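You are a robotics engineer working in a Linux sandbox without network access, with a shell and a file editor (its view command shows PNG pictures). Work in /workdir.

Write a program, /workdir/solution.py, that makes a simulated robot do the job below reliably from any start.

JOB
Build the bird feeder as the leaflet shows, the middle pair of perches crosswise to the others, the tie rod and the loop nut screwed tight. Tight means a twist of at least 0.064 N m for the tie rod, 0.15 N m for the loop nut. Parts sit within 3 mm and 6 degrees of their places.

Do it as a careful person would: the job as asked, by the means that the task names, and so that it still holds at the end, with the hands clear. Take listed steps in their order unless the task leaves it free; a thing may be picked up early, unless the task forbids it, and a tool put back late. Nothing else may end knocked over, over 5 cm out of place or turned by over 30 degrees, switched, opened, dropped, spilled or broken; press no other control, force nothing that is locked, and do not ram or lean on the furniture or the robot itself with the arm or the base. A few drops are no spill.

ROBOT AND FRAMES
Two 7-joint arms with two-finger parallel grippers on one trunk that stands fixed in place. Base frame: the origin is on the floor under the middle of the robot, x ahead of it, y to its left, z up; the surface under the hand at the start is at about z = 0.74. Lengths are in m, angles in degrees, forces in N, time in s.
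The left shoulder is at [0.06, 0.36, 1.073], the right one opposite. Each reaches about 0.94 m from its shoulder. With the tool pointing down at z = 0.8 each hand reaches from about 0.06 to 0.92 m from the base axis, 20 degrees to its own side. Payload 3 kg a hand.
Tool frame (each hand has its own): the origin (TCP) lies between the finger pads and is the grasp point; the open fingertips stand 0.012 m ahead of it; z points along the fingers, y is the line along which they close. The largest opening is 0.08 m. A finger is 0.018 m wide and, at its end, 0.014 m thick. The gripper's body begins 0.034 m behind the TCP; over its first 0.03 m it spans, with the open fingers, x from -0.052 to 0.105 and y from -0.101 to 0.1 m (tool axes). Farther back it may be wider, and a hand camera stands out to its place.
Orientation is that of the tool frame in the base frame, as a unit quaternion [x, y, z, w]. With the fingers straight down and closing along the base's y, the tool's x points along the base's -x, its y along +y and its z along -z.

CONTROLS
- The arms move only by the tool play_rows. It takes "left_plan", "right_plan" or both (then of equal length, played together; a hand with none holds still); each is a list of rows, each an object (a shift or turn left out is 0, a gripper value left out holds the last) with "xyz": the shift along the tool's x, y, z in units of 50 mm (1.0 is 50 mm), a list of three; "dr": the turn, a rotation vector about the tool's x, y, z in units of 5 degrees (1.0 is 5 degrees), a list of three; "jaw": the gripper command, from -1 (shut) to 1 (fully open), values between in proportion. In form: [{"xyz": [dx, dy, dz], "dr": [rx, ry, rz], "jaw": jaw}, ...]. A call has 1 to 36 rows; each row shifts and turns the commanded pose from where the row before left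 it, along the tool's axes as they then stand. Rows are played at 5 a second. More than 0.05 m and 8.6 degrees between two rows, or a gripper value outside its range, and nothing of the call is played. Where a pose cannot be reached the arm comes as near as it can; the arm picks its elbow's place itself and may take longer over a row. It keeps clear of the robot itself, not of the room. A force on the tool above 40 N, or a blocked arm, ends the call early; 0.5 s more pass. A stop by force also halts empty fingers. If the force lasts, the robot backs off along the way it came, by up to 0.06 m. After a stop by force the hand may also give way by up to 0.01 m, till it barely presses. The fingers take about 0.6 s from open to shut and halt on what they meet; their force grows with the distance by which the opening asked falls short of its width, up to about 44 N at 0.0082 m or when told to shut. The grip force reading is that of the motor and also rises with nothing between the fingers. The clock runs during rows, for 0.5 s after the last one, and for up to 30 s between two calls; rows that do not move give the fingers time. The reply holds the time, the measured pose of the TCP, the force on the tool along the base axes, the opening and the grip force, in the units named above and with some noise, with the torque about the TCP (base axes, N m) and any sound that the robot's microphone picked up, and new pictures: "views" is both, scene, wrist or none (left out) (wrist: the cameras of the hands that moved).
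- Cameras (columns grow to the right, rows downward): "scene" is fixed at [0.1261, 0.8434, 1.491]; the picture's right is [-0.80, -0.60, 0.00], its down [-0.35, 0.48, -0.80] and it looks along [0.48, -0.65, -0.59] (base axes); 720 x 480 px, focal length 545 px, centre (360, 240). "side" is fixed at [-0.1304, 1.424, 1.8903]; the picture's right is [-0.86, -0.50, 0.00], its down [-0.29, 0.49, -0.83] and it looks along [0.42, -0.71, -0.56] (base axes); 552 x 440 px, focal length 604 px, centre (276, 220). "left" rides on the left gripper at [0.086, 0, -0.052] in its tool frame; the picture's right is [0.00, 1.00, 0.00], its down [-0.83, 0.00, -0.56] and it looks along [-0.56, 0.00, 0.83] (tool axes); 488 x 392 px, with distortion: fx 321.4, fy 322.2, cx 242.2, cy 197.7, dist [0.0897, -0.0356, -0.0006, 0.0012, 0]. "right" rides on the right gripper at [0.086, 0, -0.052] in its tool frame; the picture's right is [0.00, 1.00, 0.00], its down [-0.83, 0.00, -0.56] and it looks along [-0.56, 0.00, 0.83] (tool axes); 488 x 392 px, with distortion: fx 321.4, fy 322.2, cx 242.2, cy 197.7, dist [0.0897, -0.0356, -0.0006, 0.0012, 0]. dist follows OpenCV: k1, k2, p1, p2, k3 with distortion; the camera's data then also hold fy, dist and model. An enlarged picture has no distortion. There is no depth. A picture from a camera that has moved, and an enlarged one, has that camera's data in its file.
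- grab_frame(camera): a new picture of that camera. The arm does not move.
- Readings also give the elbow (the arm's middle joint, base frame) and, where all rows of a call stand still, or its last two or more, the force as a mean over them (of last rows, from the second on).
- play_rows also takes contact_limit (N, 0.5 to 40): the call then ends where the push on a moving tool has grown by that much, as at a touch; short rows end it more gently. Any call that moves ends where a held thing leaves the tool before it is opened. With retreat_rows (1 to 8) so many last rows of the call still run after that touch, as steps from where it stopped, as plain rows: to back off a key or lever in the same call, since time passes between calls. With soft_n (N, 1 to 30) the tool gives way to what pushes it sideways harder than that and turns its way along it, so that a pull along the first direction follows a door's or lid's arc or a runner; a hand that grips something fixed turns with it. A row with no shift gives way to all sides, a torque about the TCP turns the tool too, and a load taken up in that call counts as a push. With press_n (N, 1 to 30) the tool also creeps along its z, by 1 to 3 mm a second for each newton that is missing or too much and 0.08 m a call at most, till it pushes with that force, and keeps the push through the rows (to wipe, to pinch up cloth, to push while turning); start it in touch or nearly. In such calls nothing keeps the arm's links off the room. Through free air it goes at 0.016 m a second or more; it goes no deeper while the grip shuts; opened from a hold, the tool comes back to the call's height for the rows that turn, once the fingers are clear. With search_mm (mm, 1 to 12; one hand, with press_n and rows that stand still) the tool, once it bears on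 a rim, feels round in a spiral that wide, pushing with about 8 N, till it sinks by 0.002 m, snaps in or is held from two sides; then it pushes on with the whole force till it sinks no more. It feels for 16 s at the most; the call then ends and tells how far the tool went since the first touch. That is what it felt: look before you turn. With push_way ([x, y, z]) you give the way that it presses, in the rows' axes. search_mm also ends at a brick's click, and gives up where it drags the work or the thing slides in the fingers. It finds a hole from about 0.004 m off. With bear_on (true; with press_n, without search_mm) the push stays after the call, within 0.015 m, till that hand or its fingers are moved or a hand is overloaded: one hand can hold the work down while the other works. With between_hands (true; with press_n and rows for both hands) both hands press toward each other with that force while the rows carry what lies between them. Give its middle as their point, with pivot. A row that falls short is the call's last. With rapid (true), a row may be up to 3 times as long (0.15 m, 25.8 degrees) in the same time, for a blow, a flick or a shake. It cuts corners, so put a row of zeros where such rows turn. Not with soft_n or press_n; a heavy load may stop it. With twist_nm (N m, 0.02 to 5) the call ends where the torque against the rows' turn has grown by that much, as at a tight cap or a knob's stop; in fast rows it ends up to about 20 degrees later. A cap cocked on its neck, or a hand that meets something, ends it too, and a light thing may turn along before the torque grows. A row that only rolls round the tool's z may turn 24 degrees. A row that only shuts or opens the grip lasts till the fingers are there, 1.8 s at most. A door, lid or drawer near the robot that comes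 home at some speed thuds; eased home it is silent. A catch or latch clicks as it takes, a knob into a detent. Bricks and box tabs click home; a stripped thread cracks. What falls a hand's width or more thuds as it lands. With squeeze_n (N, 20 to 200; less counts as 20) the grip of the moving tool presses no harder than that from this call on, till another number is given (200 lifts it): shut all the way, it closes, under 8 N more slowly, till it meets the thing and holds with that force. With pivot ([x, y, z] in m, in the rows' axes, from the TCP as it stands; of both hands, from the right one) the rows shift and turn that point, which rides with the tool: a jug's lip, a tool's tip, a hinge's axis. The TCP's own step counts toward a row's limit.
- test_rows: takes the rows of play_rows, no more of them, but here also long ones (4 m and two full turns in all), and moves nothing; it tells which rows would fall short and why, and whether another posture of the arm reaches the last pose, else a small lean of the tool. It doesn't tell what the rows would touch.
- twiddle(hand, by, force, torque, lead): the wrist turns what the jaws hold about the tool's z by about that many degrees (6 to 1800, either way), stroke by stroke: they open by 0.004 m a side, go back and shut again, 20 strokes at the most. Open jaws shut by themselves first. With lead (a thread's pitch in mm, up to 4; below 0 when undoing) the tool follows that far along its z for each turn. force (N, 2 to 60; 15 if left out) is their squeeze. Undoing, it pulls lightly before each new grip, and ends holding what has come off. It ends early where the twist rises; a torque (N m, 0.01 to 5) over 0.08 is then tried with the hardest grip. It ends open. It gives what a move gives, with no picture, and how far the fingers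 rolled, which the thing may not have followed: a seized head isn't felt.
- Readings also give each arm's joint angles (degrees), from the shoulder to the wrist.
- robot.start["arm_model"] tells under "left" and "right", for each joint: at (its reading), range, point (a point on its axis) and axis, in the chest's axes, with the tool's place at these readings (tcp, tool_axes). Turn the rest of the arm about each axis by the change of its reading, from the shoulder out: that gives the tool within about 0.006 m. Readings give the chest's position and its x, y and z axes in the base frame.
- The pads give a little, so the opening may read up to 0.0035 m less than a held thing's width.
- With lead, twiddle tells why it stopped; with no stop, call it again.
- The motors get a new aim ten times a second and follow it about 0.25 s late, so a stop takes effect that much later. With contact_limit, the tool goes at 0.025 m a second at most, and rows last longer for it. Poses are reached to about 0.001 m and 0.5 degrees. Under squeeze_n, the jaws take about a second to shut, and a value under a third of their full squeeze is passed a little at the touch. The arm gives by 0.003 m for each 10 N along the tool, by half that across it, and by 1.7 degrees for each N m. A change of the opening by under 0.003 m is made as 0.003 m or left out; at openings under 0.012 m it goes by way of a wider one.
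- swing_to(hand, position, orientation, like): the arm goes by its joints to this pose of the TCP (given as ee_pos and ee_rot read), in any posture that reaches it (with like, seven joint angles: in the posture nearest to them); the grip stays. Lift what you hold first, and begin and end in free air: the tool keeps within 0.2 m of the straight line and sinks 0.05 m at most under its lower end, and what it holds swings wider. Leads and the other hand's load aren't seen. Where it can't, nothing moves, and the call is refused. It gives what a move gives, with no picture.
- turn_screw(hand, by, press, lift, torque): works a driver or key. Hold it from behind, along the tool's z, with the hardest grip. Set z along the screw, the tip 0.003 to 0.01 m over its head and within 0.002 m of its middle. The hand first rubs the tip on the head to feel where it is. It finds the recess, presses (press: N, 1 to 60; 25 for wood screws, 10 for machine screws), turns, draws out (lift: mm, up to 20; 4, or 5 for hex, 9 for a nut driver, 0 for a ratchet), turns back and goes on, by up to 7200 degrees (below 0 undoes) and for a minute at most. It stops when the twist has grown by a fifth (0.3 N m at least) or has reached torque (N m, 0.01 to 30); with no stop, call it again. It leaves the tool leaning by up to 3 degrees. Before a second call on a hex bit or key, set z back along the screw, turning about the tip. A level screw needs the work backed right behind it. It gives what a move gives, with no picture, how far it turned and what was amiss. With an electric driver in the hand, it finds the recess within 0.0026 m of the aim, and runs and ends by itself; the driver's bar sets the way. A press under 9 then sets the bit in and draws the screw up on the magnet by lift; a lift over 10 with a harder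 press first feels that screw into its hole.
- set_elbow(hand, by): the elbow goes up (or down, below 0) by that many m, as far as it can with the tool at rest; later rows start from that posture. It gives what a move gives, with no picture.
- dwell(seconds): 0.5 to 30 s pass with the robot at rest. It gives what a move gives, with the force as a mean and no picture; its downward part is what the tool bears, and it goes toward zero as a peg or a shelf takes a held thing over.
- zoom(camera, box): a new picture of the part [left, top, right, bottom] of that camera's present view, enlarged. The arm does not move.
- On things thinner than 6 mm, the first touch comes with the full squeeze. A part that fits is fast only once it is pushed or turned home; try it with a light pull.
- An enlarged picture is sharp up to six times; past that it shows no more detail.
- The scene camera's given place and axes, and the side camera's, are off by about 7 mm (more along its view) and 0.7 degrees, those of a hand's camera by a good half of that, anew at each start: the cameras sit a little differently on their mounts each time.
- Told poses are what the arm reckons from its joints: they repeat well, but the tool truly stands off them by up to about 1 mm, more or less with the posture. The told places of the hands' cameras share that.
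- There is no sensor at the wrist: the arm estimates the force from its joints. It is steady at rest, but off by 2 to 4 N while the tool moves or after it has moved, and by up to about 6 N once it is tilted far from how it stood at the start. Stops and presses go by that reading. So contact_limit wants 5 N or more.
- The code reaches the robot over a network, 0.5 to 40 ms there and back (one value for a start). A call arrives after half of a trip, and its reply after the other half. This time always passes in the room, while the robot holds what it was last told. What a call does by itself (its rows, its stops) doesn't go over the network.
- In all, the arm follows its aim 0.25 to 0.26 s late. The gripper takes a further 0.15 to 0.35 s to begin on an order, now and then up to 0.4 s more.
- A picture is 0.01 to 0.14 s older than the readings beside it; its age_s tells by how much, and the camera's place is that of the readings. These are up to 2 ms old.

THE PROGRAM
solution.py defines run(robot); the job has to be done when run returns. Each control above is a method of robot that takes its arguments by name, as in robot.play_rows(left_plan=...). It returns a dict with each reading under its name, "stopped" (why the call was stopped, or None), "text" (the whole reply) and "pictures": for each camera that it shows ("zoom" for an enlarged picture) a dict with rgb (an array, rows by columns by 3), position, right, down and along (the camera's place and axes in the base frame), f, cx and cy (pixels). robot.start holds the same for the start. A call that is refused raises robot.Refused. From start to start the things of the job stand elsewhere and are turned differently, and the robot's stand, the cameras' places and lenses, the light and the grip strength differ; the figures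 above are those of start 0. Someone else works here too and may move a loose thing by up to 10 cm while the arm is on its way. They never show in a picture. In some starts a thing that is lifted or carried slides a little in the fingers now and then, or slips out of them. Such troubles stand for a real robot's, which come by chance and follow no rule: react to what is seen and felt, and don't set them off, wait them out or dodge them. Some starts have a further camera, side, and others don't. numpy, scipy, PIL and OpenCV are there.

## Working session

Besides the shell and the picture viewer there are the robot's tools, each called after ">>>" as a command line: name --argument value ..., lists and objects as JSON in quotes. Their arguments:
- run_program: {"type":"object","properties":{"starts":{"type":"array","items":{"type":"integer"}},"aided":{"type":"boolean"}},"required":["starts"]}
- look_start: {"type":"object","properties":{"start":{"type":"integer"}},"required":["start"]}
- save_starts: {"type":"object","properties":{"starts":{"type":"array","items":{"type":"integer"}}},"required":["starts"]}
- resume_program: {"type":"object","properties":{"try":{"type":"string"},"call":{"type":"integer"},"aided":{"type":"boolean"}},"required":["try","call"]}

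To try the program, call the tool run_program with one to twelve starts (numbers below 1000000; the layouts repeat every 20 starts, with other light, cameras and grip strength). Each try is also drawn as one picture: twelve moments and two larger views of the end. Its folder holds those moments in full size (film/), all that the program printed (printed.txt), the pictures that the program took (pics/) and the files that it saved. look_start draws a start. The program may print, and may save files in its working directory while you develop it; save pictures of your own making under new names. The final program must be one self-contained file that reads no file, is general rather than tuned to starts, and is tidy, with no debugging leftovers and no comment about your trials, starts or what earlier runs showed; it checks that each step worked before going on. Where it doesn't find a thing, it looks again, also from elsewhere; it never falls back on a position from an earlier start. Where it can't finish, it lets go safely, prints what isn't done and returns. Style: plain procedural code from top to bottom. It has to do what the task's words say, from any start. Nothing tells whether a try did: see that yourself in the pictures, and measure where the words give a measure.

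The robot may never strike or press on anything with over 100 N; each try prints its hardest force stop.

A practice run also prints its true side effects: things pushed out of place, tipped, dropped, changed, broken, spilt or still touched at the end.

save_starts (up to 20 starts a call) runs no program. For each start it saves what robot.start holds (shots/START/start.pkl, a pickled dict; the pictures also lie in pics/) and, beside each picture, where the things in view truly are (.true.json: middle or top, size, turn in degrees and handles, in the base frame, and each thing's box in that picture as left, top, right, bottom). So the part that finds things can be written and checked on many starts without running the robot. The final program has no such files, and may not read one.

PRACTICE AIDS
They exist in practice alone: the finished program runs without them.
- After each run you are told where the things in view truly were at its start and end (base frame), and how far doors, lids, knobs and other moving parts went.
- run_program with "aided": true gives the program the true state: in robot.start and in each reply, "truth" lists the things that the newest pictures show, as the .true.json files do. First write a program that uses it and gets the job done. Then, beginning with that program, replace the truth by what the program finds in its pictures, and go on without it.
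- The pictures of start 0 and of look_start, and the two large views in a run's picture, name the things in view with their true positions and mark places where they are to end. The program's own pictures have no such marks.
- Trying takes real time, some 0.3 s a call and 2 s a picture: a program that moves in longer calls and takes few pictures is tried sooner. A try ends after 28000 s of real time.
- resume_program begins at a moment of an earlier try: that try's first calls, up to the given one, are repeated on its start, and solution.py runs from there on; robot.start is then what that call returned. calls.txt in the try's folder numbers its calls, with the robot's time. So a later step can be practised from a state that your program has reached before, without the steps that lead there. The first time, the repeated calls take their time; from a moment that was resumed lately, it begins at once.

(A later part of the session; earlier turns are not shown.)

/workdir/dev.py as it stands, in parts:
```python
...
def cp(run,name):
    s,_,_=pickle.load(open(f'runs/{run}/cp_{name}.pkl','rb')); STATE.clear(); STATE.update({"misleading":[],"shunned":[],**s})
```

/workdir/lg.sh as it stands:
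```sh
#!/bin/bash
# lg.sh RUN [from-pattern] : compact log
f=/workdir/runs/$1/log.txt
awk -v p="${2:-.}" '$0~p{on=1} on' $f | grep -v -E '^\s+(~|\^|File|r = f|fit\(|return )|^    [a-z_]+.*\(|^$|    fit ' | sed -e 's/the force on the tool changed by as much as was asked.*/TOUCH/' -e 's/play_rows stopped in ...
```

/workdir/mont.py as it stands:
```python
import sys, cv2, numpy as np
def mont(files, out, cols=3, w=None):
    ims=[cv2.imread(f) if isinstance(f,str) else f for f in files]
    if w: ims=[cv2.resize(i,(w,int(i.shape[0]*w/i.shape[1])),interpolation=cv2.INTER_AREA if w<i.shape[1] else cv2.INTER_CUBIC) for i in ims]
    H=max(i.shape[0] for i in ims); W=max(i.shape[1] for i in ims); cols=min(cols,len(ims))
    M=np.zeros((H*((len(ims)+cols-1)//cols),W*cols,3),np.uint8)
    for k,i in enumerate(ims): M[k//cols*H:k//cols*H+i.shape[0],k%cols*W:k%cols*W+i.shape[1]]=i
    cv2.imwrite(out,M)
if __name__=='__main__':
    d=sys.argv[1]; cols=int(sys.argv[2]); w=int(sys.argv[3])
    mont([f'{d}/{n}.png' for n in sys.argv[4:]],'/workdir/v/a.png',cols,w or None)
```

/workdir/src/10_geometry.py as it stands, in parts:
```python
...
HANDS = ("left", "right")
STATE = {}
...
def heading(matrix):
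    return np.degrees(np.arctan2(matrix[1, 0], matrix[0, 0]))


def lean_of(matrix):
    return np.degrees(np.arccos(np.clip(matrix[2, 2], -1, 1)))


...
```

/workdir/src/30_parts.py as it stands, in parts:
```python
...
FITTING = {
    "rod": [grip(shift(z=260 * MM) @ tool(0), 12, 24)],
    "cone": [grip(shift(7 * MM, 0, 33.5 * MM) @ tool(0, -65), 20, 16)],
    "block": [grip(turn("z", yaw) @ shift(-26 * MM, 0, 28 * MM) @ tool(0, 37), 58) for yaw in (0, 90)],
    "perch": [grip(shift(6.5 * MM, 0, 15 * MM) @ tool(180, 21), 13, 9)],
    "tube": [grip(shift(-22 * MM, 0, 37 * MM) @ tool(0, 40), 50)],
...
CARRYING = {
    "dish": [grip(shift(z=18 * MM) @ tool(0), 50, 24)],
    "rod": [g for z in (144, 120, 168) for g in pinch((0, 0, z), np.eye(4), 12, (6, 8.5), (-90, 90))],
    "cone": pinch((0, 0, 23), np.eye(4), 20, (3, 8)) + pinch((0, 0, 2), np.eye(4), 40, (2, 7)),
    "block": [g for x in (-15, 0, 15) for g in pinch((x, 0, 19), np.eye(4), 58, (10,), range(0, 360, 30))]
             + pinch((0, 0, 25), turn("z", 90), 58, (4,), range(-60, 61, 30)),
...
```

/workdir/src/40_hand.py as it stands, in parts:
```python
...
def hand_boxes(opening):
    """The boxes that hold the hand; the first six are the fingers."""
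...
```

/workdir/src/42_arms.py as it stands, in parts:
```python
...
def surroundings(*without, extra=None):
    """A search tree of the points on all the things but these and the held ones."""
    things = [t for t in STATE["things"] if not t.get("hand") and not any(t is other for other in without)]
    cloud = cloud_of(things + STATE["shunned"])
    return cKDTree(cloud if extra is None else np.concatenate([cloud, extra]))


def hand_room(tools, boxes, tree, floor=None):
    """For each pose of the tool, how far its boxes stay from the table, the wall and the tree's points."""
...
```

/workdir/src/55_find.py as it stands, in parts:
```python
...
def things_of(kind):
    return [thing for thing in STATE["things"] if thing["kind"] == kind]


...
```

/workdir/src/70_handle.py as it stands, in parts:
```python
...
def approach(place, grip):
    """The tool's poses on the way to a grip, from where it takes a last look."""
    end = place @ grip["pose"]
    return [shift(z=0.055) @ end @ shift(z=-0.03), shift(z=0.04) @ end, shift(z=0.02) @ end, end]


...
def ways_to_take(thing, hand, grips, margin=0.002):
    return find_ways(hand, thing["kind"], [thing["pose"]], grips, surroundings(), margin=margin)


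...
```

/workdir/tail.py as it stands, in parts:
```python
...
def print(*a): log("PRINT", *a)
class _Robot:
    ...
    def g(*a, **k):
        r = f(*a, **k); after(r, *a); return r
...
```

>>> run_program --starts '[40,42,44,46,49,50,51,54]' --aided true

```text
start 40: the program ran to its end; ended at 1391 s after 864 calls; force stops 0; side effects: none; picture: runs/030_start40/film.png
truly, at the start (base frame, m): feeder dish middle [0.595, 0.028, 0.75], turned 173.0 degrees; seed cone middle [0.492, 0.382, 0.754], turned 149.0 degrees; port block middle [0.38, 0.133, 0.759], turned -79.0 degrees; perch middle [0.73, -0.099, 0.746], turned 173.0 degrees; perch middle [0.632, -0.17, 0.761], turned 179.0 degrees; seed tube middle [0.38, 0.28, 0.765], turned 109.0 degrees; port block middle [0.48, 0.233, 0.759], turned -104.0 degrees; perch middle [0.632, -0.206, 0.761], turned 179.0 degrees; perch middle [0.631, -0.242, 0.761], turned 179.0 degrees; seed tube middle [0.407, 0.404, 0.765], turned 107.0 degrees; port block middle [0.615, 0.203, 0.759], turned -148.0 degrees; perch middle [0.631, -0.278, 0.761], turned 179.0 degrees; perch middle [0.63, -0.314, 0.761], turned 179.0 degrees; seed tube middle [0.571, 0.369, 0.765], turned -57.0 degrees; feeder roof middle [0.448, -0.159, 0.76], turned -12.0 degrees; tie rod middle [0.652, -0.361, 0.888], turned -91.0 degrees
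truly, at the end (base frame, m): feeder dish middle [0.6, 0.027, 0.75], turned -34.0 degrees; seed cone middle [0.6, 0.027, 0.774], turned -125.0 degrees; port block middle [0.599, 0.026, 0.774], turned 146.0 degrees; perch middle [0.549, 0.06, 0.765], turned 146.0 degrees; perch middle [0.632, 0.077, 0.843], turned 57.0 degrees; seed tube middle [0.6, 0.026, 0.969], turned 57.0 degrees; port block middle [0.6, 0.026, 0.93], turned -33.0 degrees; perch middle [0.65, -0.008, 0.765], turned -34.0 degrees; perch middle [0.548, 0.059, 0.921], turned 147.0 degrees; seed tube middle [0.599, 0.026, 0.891], turned 57.0 degrees; port block middle [0.599, 0.026, 0.852], turned 57.0 degrees; perch middle [0.566, -0.025, 0.843], turned -123.0 degrees; perch middle [0.65, -0.007, 0.921], turned -33.0 degrees; seed tube middle [0.599, 0.026, 0.813], turned -123.0 degrees; feeder roof middle [0.6, 0.027, 1.009], turned -33.0 degrees; tie rod middle [0.6, 0.027, 0.896], turned -64.0 degrees

start 42: the program ran to its end; ended at 1295 s after 737 calls; force stops 0; side effects: none; picture: runs/030_start42/film.png
truly, at the start (base frame, m): feeder dish middle [0.664, 0.045, 0.75], turned -10.0 degrees; seed cone middle [0.483, 0.389, 0.754], turned -168.0 degrees; port block middle [0.441, 0.234, 0.759], turned 166.0 degrees; perch middle [0.832, 0.036, 0.746], turned 86.0 degrees; perch middle [0.614, -0.125, 0.761], turned 170.0 degrees; seed tube middle [0.785, 0.345, 0.765], turned 77.0 degrees; port block middle [0.655, 0.201, 0.759], turned -90.0 degrees; perch middle [0.607, -0.16, 0.761], turned 170.0 degrees; perch middle [0.601, -0.195, 0.761], turned 170.0 degrees; seed tube middle [0.548, 0.273, 0.765], turned 133.0 degrees; port block middle [0.491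, 0.026, 0.759], turned 66.0 degrees; perch middle [0.595, -0.231, 0.761], turned 170.0 degrees; perch middle [0.616, -0.436, 0.746], turned -13.0 degrees; seed tube middle [0.765, 0.186, 0.765], turned 149.0 degrees; feeder roof middle [0.469, -0.203, 0.76], turned 85.0 degrees; tie rod middle [0.603, -0.316, 0.888], turned -100.0 degrees
truly, at the end (base frame, m): feeder dish middle [0.663, 0.047, 0.75], turned 53.0 degrees; seed cone middle [0.663, 0.046, 0.774], turned 65.0 degrees; port block middle [0.662, 0.048, 0.852], turned -36.0 degrees; perch middle [0.832, 0.036, 0.746], turned 86.0 degrees; perch middle [0.626, -0.002, 0.765], turned -126.0 degrees; seed tube middle [0.662, 0.048, 0.813], turned 144.0 degrees; port block middle [0.662, 0.048, 0.93], turned -124.0 degrees; perch middle [0.711, 0.012, 0.843], turned -36.0 degrees; perch middle [0.696, 0.098, 0.921], turned 56.0 degrees; seed tube middle [0.662, 0.048, 0.891], turned 145.0 degrees; port block middle [0.662, 0.047, 0.774], turned -126.0 degrees; perch middle [0.613, 0.083, 0.843], turned 144.0 degrees; perch middle [0.698, 0.096, 0.765], turned 54.0 degrees; seed tube middle [0.765, 0.186, 0.765], turned 149.0 degrees; feeder roof middle [0.469, -0.203, 0.76], turned 85.0 degrees; tie rod middle [0.663, 0.047, 0.896], turned 144.0 degrees

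start 44: the program ran to its end; ended at 1341 s after 860 calls; force stops 0; side effects: none; picture: runs/030_start44/film.png
truly, at the start (base frame, m): feeder dish middle [0.44, -0.048, 0.75], turned -6.0 degrees; seed cone middle [0.392, 0.41, 0.754], turned 57.0 degrees; port block middle [0.47, 0.294, 0.759], turned 85.0 degrees; perch middle [0.779, -0.152, 0.746], turned -45.0 degrees; perch middle [0.657, -0.125, 0.761], turned 172.0 degrees; seed tube middle [0.53, 0.175, 0.765], turned -42.0 degrees; port block middle [0.622, 0.315, 0.759], turned -174.0 degrees; perch middle [0.652, -0.161, 0.761], turned 172.0 degrees; perch middle [0.647, -0.197, 0.761], turned 172.0 degrees; seed tube middle [0.408, 0.087, 0.765], turned 161.0 degrees; port block middle [0.661, 0.166, 0.759], turned -82.0 degrees; perch middle [0.642, -0.232, 0.761], turned 172.0 degrees; perch middle [0.637, -0.268, 0.761], turned 172.0 degrees; seed tube middle [0.561, 0.46, 0.765], turned 57.0 degrees; feeder roof middle [0.613, 0.035, 0.76], turned -1.0 degrees; tie rod middle [0.653, -0.317, 0.888], turned -98.0 degrees
truly, at the end (base frame, m): feeder dish middle [0.439, -0.043, 0.75], turned -90.0 degrees; seed cone middle [0.44, -0.043, 0.774], turned -17.0 degrees; port block middle [0.44, -0.043, 0.774], turned 0.0 degrees; perch middle [0.501, -0.043, 0.921], turned 0.0 degrees; perch middle [0.379, -0.043, 0.765], turned -180.0 degrees; seed tube middle [0.44, -0.043, 0.891], turned 90.0 degrees; port block middle [0.44, -0.042, 0.852], turned -90.0 degrees; perch middle [0.5, -0.042, 0.765], turned 0.0 degrees; perch middle [0.44, 0.019, 0.843], turned 90.0 degrees; seed tube middle [0.44, -0.043, 0.969], turned 90.0 degrees; port block middle [0.44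, -0.043, 0.93], turned 0.0 degrees; perch middle [0.44, -0.103, 0.843], turned -90.0 degrees; perch middle [0.379, -0.043, 0.921], turned -180.0 degrees; seed tube middle [0.44, -0.042, 0.813], turned 90.0 degrees; feeder roof middle [0.439, -0.043, 1.009], turned 0.0 degrees; tie rod middle [0.439, -0.043, 0.896], turned 0.0 degrees

start 46: the program ran to its end; ended at 1400 s after 848 calls; force stops 0; side effects: none; picture: runs/030_start46/film.png
truly, at the start (base frame, m): feeder dish middle [0.614, 0.254, 0.75], turned 1.0 degrees; seed cone middle [0.605, 0.507, 0.754], turned -43.0 degrees; port block middle [0.381, 0.329, 0.759], turned -67.0 degrees; perch middle [0.611, -0.021, 0.746], turned -24.0 degrees; perch middle [0.727, -0.075, 0.761], turned 164.0 degrees; seed tube middle [0.449, 0.465, 0.765], turned 126.0 degrees; port block middle [0.495, 0.639, 0.759], turned -115.0 degrees; perch middle [0.717, -0.109, 0.761], turned 164.0 degrees; perch middle [0.707, -0.144, 0.761], turned 164.0 degrees; seed tube middle [0.463, 0.173, 0.765], turned 154.0 degrees; port block middle [0.626, 0.072, 0.759], turned 18.0 degrees; perch middle [0.697, -0.178, 0.761], turned 164.0 degrees; perch middle [0.686, -0.213, 0.761], turned 164.0 degrees; seed tube middle [0.386, 0.551, 0.765], turned -175.0 degrees; feeder roof middle [0.428, 0.002, 0.76], turned 56.0 degrees; tie rod middle [0.695, -0.264, 0.888], turned -106.0 degrees
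truly, at the end (base frame, m): feeder dish middle [0.615, 0.252, 0.75], turned 145.0 degrees; seed cone middle [0.616, 0.251, 0.774], turned 148.0 degrees; port block middle [0.616, 0.253, 0.852], turned -125.0 degrees; perch middle [0.582, 0.203, 0.843], turned -125.0 degrees; perch middle [0.651, 0.303, 0.843], turned 55.0 degrees; seed tube middle [0.616, 0.252, 0.813], turned 55.0 degrees; port block middle [0.616, 0.252, 0.774], turned 145.0 degrees; perch middle [0.566, 0.287, 0.921], turned 145.0 degrees; perch middle [0.666, 0.218, 0.765], turned -35.0 degrees; seed tube middle [0.616, 0.252, 0.969], turned 145.0 degrees; port block middle [0.616, 0.252, 0.93], turned -35.0 degrees; perch middle [0.565, 0.287, 0.765], turned 145.0 degrees; perch middle [0.666, 0.218, 0.921], turned -35.0 degrees; seed tube middle [0.616, 0.252, 0.891], turned 145.0 degrees; feeder roof middle [0.616, 0.252, 1.009], turned 145.0 degrees; tie rod middle [0.615, 0.252, 0.896], turned 26.0 degrees

start 49: the program ran to its end; ended at 1415 s after 872 calls; force stops 0; side effects: none; picture: runs/030_start49/film.png
truly, at the start (base frame, m): feeder dish middle [0.435, 0.002, 0.75], turned 95.0 degrees; seed cone middle [0.327, 0.399, 0.754], turned 38.0 degrees; port block middle [0.335, 0.23, 0.759], turned -26.0 degrees; perch middle [0.609, 0.052, 0.746], turned 76.0 degrees; perch middle [0.638, -0.12, 0.746], turned -83.0 degrees; seed tube middle [0.512, 0.262, 0.765], turned -15.0 degrees; port block middle [0.281, 0.08, 0.759], turned 4.0 degrees; perch middle [0.538, -0.197, 0.761], turned -180.0 degrees; perch middle [0.538, -0.233, 0.761], turned -180.0 degrees; seed tube middle [0.445, 0.346, 0.765], turned -12.0 degrees; port block middle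 [0.598, 0.141, 0.759], turned -72.0 degrees; perch middle [0.538, -0.269, 0.761], turned -180.0 degrees; perch middle [0.538, -0.305, 0.761], turned -180.0 degrees; seed tube middle [0.594, 0.314, 0.765], turned -145.0 degrees; feeder roof middle [0.37, -0.191, 0.76], turned 106.0 degrees; tie rod middle [0.56, -0.352, 0.888], turned -90.0 degrees
truly, at the end (base frame, m): feeder dish middle [0.436, -0.001, 0.75], turned -168.0 degrees; seed cone middle [0.436, -0.001, 0.774], turned 125.0 degrees; port block middle [0.436, -0.001, 0.852], turned 100.0 degrees; perch middle [0.496, 0.009, 0.921], turned 10.0 degrees; perch middle [0.375, -0.011, 0.921], turned -170.0 degrees; seed tube middle [0.436, -0.001, 0.891], turned 100.0 degrees; port block middle [0.435, -0.001, 0.93], turned 10.0 degrees; perch middle [0.496, 0.011, 0.765], turned 11.0 degrees; perch middle [0.376, -0.013, 0.765], turned -169.0 degrees; seed tube middle [0.436, -0.001, 0.813], turned 10.0 degrees; port block middle [0.436, -0.001, 0.774], turned 11.0 degrees; perch middle [0.426, 0.059, 0.843], turned 100.0 degrees; perch middle [0.446, -0.061, 0.843], turned -80.0 degrees; seed tube middle [0.436, -0.001, 0.969], turned 99.0 degrees; feeder roof middle [0.436, -0.001, 1.009], turned 99.0 degrees; tie rod middle [0.436, -0.001, 0.896], turned -137.0 degrees

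start 50: the program ran to its end; ended at 1361 s after 874 calls; force stops 0; side effects: none; picture: runs/030_start50/film.png
truly, at the start (base frame, m): feeder dish middle [0.49, 0.061, 0.75], turned -2.0 degrees; seed cone middle [0.495, 0.337, 0.754], turned -92.0 degrees; port block middle [0.63, 0.315, 0.759], turned 71.0 degrees; perch middle [0.624, -0.005, 0.746], turned 156.0 degrees; perch middle [0.707, -0.125, 0.761], turned -177.0 degrees; seed tube middle [0.618, 0.492, 0.765], turned 63.0 degrees; port block middle [0.499, 0.431, 0.759], turned 91.0 degrees; perch middle [0.745, -0.164, 0.757], turned -141.0 degrees; perch middle [0.703, -0.218, 0.761], turned -164.0 degrees; seed tube middle [0.482, 0.25, 0.765], turned 156.0 degrees; port block middle [0.72, 0.15, 0.759], turned -175.0 degrees; perch middle [0.713, -0.252, 0.761], turned -164.0 degrees; perch middle [0.723, -0.287, 0.761], turned -164.0 degrees; seed tube middle [0.743, 0.352, 0.765], turned -158.0 degrees; feeder roof middle [0.542, -0.209, 0.76], turned -165.0 degrees; tie rod middle [0.758, -0.325, 0.888], turned -74.0 degrees
truly, at the end (base frame, m): feeder dish middle [0.496, 0.059, 0.75], turned 105.0 degrees; seed cone middle [0.496, 0.059, 0.774], turned 26.0 degrees; port block middle [0.495, 0.058, 0.852], turned -74.0 degrees; perch middle [0.437, 0.04, 0.921], turned -164.0 degrees; perch middle [0.512, 0.0, 0.843], turned -74.0 degrees; seed tube middle [0.496, 0.058, 0.969], turned 16.0 degrees; port block middle [0.495, 0.057, 0.93], turned 16.0 degrees; perch middle [0.554, 0.076, 0.765], turned 16.0 degrees; perch middle [0.437, 0.042, 0.765], turned -164.0 degrees; seed tube middle [0.495, 0.058, 0.891], turned 106.0 degrees; port block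 middle [0.496, 0.059, 0.774], turned 16.0 degrees; perch middle [0.479, 0.117, 0.843], turned 106.0 degrees; perch middle [0.554, 0.074, 0.921], turned 16.0 degrees; seed tube middle [0.496, 0.059, 0.813], turned 16.0 degrees; feeder roof middle [0.496, 0.058, 1.009], turned -164.0 degrees; tie rod middle [0.496, 0.059, 0.896], turned -134.0 degrees

start 51: the program ran to its end; ended at 1391 s after 887 calls; force stops 0; side effects: none; picture: runs/030_start51/film.png
truly, at the start (base frame, m): feeder dish middle [0.392, 0.119, 0.75], turned 83.0 degrees; seed cone middle [0.288, 0.566, 0.754], turned -43.0 degrees; port block middle [0.225, 0.253, 0.759], turned -103.0 degrees; perch middle [0.514, 0.213, 0.746], turned 148.0 degrees; perch middle [0.607, 0.029, 0.746], turned -26.0 degrees; seed tube middle [0.387, 0.42, 0.765], turned 129.0 degrees; port block middle [0.397, 0.285, 0.759], turned -5.0 degrees; perch middle [0.487, -0.097, 0.761], turned 180.0 degrees; perch middle [0.487, -0.133, 0.761], turned 180.0 degrees; seed tube middle [0.517, 0.299, 0.765], turned 171.0 degrees; port block middle [0.511, 0.461, 0.759], turned 114.0 degrees; perch middle [0.487, -0.169, 0.761], turned 180.0 degrees; perch middle [0.487, -0.205, 0.761], turned 180.0 degrees; seed tube middle [0.243, 0.396, 0.765], turned 44.0 degrees; feeder roof middle [0.317, -0.097, 0.76], turned -119.0 degrees; tie rod middle [0.51, -0.252, 0.888], turned -90.0 degrees
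truly, at the end (base frame, m): feeder dish middle [0.395, 0.125, 0.75], turned -64.0 degrees; seed cone middle [0.395, 0.124, 0.774], turned 134.0 degrees; port block middle [0.395, 0.125, 0.774], turned -154.0 degrees; perch middle [0.45, 0.151, 0.921], turned 25.0 degrees; perch middle [0.34, 0.098, 0.765], turned -154.0 degrees; seed tube middle [0.395, 0.125, 0.969], turned 115.0 degrees; port block middle [0.395, 0.125, 0.93], turned -155.0 degrees; perch middle [0.45, 0.151, 0.765], turned 26.0 degrees; perch middle [0.369, 0.181, 0.843], turned 115.0 degrees; seed tube middle [0.395, 0.125, 0.891], turned -65.0 degrees; port block middle [0.395, 0.126, 0.852], turned 115.0 degrees; perch middle [0.421, 0.071, 0.843], turned -65.0 degrees; perch middle [0.34, 0.099, 0.921], turned -155.0 degrees; seed tube middle [0.395, 0.125, 0.813], turned 26.0 degrees; feeder roof middle [0.395, 0.124, 1.009], turned -65.0 degrees; tie rod middle [0.395, 0.125, 0.896], turned -34.0 degrees

start 54: the program ran to its end; ended at 1395 s after 878 calls; force stops 0; side effects: none; picture: runs/030_start54/film.png
truly, at the start (base frame, m): feeder dish middle [0.411, 0.108, 0.75], turned -90.0 degrees; seed cone middle [0.459, 0.414, 0.754], turned 23.0 degrees; port block middle [0.228, 0.089, 0.759], turned -67.0 degrees; perch middle [0.448, -0.018, 0.746], turned -158.0 degrees; perch middle [0.484, -0.134, 0.761], turned -172.0 degrees; seed tube middle [0.34, 0.417, 0.765], turned 127.0 degrees; port block middle [0.399, 0.267, 0.759], turned -115.0 degrees; perch middle [0.489, -0.17, 0.761], turned -172.0 degrees; perch middle [0.494, -0.206, 0.761], turned -172.0 degrees; seed tube middle [0.299, 0.276, 0.765], turned -51.0 degrees; port block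 middle [0.368, 0.572, 0.759], turned 119.0 degrees; perch middle [0.499, -0.241, 0.761], turned -172.0 degrees; perch middle [0.504, -0.277, 0.761], turned -172.0 degrees; seed tube middle [0.617, 0.424, 0.765], turned -155.0 degrees; feeder roof middle [0.315, -0.104, 0.76], turned 30.0 degrees; tie rod middle [0.533, -0.32, 0.888], turned -82.0 degrees
truly, at the end (base frame, m): feeder dish middle [0.411, 0.11, 0.75], turned 113.0 degrees; seed cone middle [0.411, 0.11, 0.774], turned 136.0 degrees; port block middle [0.411, 0.111, 0.774], turned -157.0 degrees; perch middle [0.467, 0.136, 0.921], turned 23.0 degrees; perch middle [0.388, 0.168, 0.843], turned 113.0 degrees; seed tube middle [0.411, 0.111, 0.891], turned -67.0 degrees; port block middle [0.411, 0.112, 0.852], turned -67.0 degrees; perch middle [0.467, 0.135, 0.765], turned 23.0 degrees; perch middle [0.435, 0.056, 0.843], turned -67.0 degrees; seed tube middle [0.41, 0.111, 0.969], turned -67.0 degrees; port block middle [0.411, 0.112, 0.93], turned -157.0 degrees; perch middle [0.355, 0.087, 0.765], turned -157.0 degrees; perch middle [0.354, 0.088, 0.921], turned -157.0 degrees; seed tube middle [0.411, 0.111, 0.813], turned 113.0 degrees; feeder roof middle [0.411, 0.111, 1.009], turned 113.0 degrees; tie rod middle [0.411, 0.11, 0.896], turned -67.0 degrees
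```

```bash
cd /workdir; cp -r src /tmp/src_030; for s in 40 42 44 46 49 50 51 54; do echo == $s; grep -E "PRINT|turns along" runs/030_start$s/log.txt | cut -c1-150 | uniq -c -f3 | sed 's/^ *//' | head -24; done
```

```text
== 40
1 [236s c123 v25]   turns along True
1 [439s c252 v49] PRINT Fitting the perch: the perch doesn't go into its seat.
1 [651s c390 v85] PRINT Fitting the block: the block isn't where it was seen.
3 [1301s c829 v176]   turns along False
1 [1382s c860 v182]   turns along True
1 [1388s c863 v183] PRINT The feeder is built.
== 42
1 [250s c122 v25]   turns along True
2 [885s c549 v119] PRINT Fitting the perch: the perch doesn't go into its seat.
1 [958s c588 v130] PRINT Fitting the perch: the perch can't be fitted as it was held.
1 [1046s c646 v144] PRINT Fitting the perch: no hand can get at the perch.
1 [1078s c660 v150] PRINT Fitting the perch: the perch isn't where it was seen.
10 [1128s c679 v157] PRINT Fitting the perch: no hand can get at the perch.
1 [1288s c735 v184] PRINT Stopped, as the perch can't be fitted. Not fitted: perch, tube, roof, nut.
== 44
1 [231s c121 v25]   turns along True
4 [1228s c812 v164]   turns along False
1 [1332s c856 v172]   turns along True
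1 [1338s c859 v173] PRINT The feeder is built.
== 46
2 [19s c18 v8] PRINT A view is left out: no arm can be brought there
1 [268s c131 v26]   turns along True
1 [724s c429 v89] PRINT Watching from elsewhere: the left arm finds no clear way
1 [984s c612 v132] PRINT Fitting the tube: the tube isn't where it was seen.
1 [1043s c644 v141] PRINT Fitting the tube: the tie rod isn't where it was seen.
4 [1285s c803 v165]   turns along False
1 [1390s c844 v173]   turns along True
1 [1396s c847 v174] PRINT The feeder is built.
== 49
1 [229s c116 v25]   turns along True
1 [491s c288 v62] PRINT Fitting the tube: the hand can't get to the tube.
5 [1283s c816 v165]   turns along False
1 [1406s c868 v175]   turns along True
1 [1412s c871 v176] PRINT The feeder is built.
== 50
1 [238s c124 v25]   turns along True
1 [582s c352 v74] PRINT Fitting the block: the tie rod isn't where it was seen.
3 [1273s c838 v168]   turns along False
1 [1352s c870 v174]   turns along True
1 [1358s c873 v175] PRINT The feeder is built.
== 51
1 [240s c124 v25]   turns along True
2 [517s c308 v59] PRINT Trying another posture: the right arm finds no clear way
2 [657s c409 v77] PRINT Watching from elsewhere: the left arm finds no clear way
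3 [1300s c851 v160]   turns along False
1 [1381s c882 v166]   turns along True
1 [1387s c885 v167] PRINT The feeder is built.
== 54
1 [231s c123 v25]   turns along True
1 [257s c140 v29] PRINT Fitting the cone: the cone has slipped out of the fingers.
3 [1307s c843 v173]   turns along False
1 [1386s c874 v179]   turns along True
1 [1392s c877 v180] PRINT The feeder is built.
```

```bash
cd /workdir && ./lg.sh 030_start42 "STEP 11 perch" 150 | grep -v -E "checkpoint|support|located" | head -62; cat > t50.py <<'E'
exec(open('dev.py').read())
for name in ('s0','s3','s8','s12','h6'):
  cp('030_start42',name); STATE['troubles']=[]
  thing=min(things_of('perch'),key=lambda t:np.linalg.norm(t['pose'][:2,3]-(.83,.03)))
  print(name,thing['pose'][:3,3],round(heading(thing['pose'])),round(lean_of(thing['pose'])),'wall',round(STATE['wall'],3),[(t['kind'],t['pose'][:2,3].round(2).tolist()) for t in STATE['things'] if np.linalg.norm(t['pose'][:2,3]-(.83,.03))<.3 and not t.get('built')])
  grips=FITTING['perch']+CARRYING['perch']; tree=surroundings()
  ok=[g for g in grips if hand_room(np.array(approach(thing['pose'],g)),hand_boxes(g['opening']),tree).min()>.0005]
  print('  hand room ok',len(ok),[ (h,len(ways_to_take(thing,h,grips,.0005)),len(ways_to_take(thing,h,FITTING['perch']))) for h in HANDS])
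E
python3 t50.py
```

```text
[836s c515 v112] STEP 11 perch
[842s c518 v113]   looked perch [('perch', 0.8, 'err [-1.  -0.  -0.4] lean 2.1/2 yaw 169.7/170.0')]
[852s c523 v114]   sharpen left perch err [ 2.4 -0.4 -0.6] lean 2.3/2 yaw 170.0/170.0
[860s c529 v114]   grasp left perch 0.0131
[862s c531 v115]   hold err [ 0.   0.7 -0.4] lean 1.8/3 yaw 168.7/169.0
[872s c534 v115]   watcher right [ 0.4244 -0.0176  1.0464] perch way 114
[873s c537 v117]   hold err [0.4 0.  0.8] lean 3.3/4 yaw 114.1/114.0
[875s c540 v119]   hold err [0.9 0.6 0.9] lean 0.5/3 yaw 114.1/114.0
[877s c543 v119]   ! row 3 (left hand): TOUCH
[882s c548 v119]   ! row 4 (left hand): TOUCH
[884s c549 v119]   ! row 4 (left hand): TOUCH
[885s c549 v119]   descend False [ 0.6 -0.1  9.5] [-1.2, 0.4, 0.4]
[885s c549 v119] PRINT Fitting the perch: the perch doesn't go into its seat.
[903s c556 v122]   hold err [-0.4 -0.1  0.1] lean 22.0/22 yaw 179.6/179.0
[912s c559 v122]   watcher right [ 0.4237 -0.0164  1.0453] perch way 113
[914s c562 v124]   hold err [0.6 1.  0.3] lean 0.4/2 yaw 113.1/113.0
[915s c565 v126]   hold err [0.1 0.9 1.2] lean 0.2/2 yaw 114.0/114.0
[921s c572 v126]   ! row 4 (left hand): TOUCH
[922s c573 v126]   ! row 4 (left hand): TOUCH
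[924s c573 v126]   descend False [ 0.2 -0.   6.2] [-3.2, 1.3, -0.8]
[924s c573 v126] PRINT Fitting the perch: the perch doesn't go into its seat.
[942s c580 v129]   hold err [-0.3  0.  -0.1] lean 21.9/22 yaw 179.8/180.0
[942s c581 v130]   hold err [-0.3  0.1 -0.1] lean 21.9/22 yaw 179.8/180.0
[958s c588 v130]   put down left
[958s c588 v130] PRINT Fitting the perch: the perch can't be fitted as it was held.
[976s c595 v133]   looked perch [('perch', 0.71, 'err [ 0.1 -0.5 -0.6] lean 13.0/13 yaw 45.6/45.0')]
[981s c599 v134]   feeder err [-0.8  1.2  0. ] lean 0.0/0 yaw -155.8/113.0
[995s c609 v135]   feeder err [0.2 0.5 0. ] lean 0.0/0 yaw 144.7/53.0
[995s c609 v135]   turned 60 err [0.2 0.5 0. ] lean 0.0/0 yaw 144.7/53.0
[1002s c613 v136]   sharpen left perch err [-0.5  0.4 -0.9] lean 13.5/13 yaw 45.1/45.0
[1008s c617 v136]   grasp left perch 0.0131
[1011s c619 v137]   hold err [0.5 0.7 0.4] lean 12.9/13 yaw 44.7/45.0
[1021s c623 v137]   watcher right [0.4613 0.1928 1.0252] perch way 54
[1023s c626 v139]   hold err [-0.2  1.   1.2] lean 0.3/1 yaw 54.8/55.0
[1024s c629 v141]   hold err [0.6 1.2 0.6] lean 0.3/1 yaw 54.3/54.0
[1031s c636 v141]   descend True [ 0.2 -0.2  0.3] [-1.9, 0.7, 0.8]
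[1036s c641 v143]   seated True err [ 1.8 -0.6  0.6] lean 5.1/5 yaw 54.7/56.0
[1036s c641 v143] STEP 12 perch
[1046s c646 v144]   looked perch [('perch', 0.69, 'err [ 0.2  1.4 -0.7] lean 13.1/13 yaw 85.3/86.0')]
[1046s c646 v144] PRINT Fitting the perch: no hand can get at the perch.
[1068s c655 v148]   looked perch []
[1071s c657 v149]   looked perch [('perch', 0.43, 'err [-119.1 -689.7  -19.1] lean 13.0/5 yaw -179.6/-126.0')]
[1078s c660 v150] PRINT Fitting the perch: the perch isn't where it was seen.
[1110s c671 v154]   looked perch []
[1120s c675 v156]   looked perch []
[1128s c679 v157]   looked perch [('perch', 0.67, 'err [ 0.9  0.9 -0.3] lean 13.1/13 yaw 86.4/86.0')]
[1128s c679 v157] PRINT Fitting the perch: no hand can get at the perch.
[1147s c686 v160]   looked perch [('perch', 0.66, 'err [ 0.6  1.1 -0.8] lean 13.1/13 yaw 85.8/86.0')]
[1147s c686 v160] PRINT Fitting the perch: no hand can get at the perch.
[1164s c692 v163]   looked perch [('perch', 0.56, 'err [ 0.6  0.3 -0.6] lean 13.0/13 yaw 86.2/86.0')]
[1164s c692 v163] PRINT Fitting the perch: no hand can get at the perch.
[1182s c699 v166]   looked perch [('perch', 0.62, 'err [ 1.1  0.7 -1. ] lean 13.1/13 yaw 84.8/86.0')]
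[1182s c699 v166] PRINT Fitting the perch: no hand can get at the perch.
[1199s c705 v169]   looked perch [('perch', 0.57, 'err [ 0.7 -0.2 -0.4] lean 13.1/13 yaw 85.8/86.0')]
[1199s c705 v169] PRINT Fitting the perch: no hand can get at the perch.
[1216s c711 v172]   looked perch [('perch', 0.65, 'err [0.1 1.6 3.9] lean 179.9/13 yaw 82.5/86.0')]
[1216s c711 v172] PRINT Fitting the perch: no hand can get at the perch.
[1234s c717 v175]   looked perch [('perch', 0.65, 'err [ 1.2  0.2 -0.7] lean 13.1/13 yaw 86.5/86.0')]
[1234s c717 v175] PRINT Fitting the perch: no hand can get at the perch.
[1252s c723 v178]   looked perch [('perch', 0.65, 'err [ 0.5  0.7 -0.8] lean 13.1/13 yaw 85.1/86.0')]
[1252s c723 v178] PRINT Fitting the perch: no hand can get at the perch.
[1270s c729 v181]   looked perch [('perch', 0.49, 'err [ 1.7  0.2 -0. ] lean 13.0/13 yaw 83.4/86.0')]
s0 [0.83   0.0151 0.7515] 83 13 wall 1.121 [('leaflet', [0.87, 0.26]), ('block', [0.65, 0.2]), ('perch', [0.63, -0.16]), ('perch', [0.64, -0.13]), ('perch', [0.83, 0.02]), ('tube', [0.78, 0.32]), ('tube', [0.74, 0.2])]
  hand room ok 22 [('left', 5, 0), ('right', 1, 0)]
s3 [0.83   0.0151 0.7515] 83 13 wall 1.121 [('leaflet', [0.87, 0.26]), ('block', [0.65, 0.2]), ('perch', [0.63, -0.16]), ('perch', [0.64, -0.13]), ('perch', [0.83, 0.02]), ('tube', [0.78, 0.32]), ('tube', [0.74, 0.2])]
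  hand room ok 21 [('left', 0, 0), ('right', 0, 0)]
s8 [0.83   0.0151 0.7515] 83 13 wall 1.121 [('leaflet', [0.87, 0.26]), ('block', [0.65, 0.2]), ('perch', [0.83, 0.02]), ('tube', [0.74, 0.2])]
  hand room ok 19 [('left', 0, 0), ('right', 0, 0)]
s12 [0.83   0.0151 0.7515] 83 13 wall 1.121 [('leaflet', [0.87, 0.26]), ('perch', [0.83, 0.02]), ('tube', [0.74, 0.2])]
  hand room ok 8 [('left', 0, 0), ('right', 0, 0)]
h6 [0.8316 0.0151 0.7513] 86 13 wall 1.121 [('leaflet', [0.87, 0.26]), ('tube', [0.74, 0.2]), ('perch', [0.83, 0.02])]
  hand room ok 6 [('left', 0, 0), ('right', 0, 0)]
```

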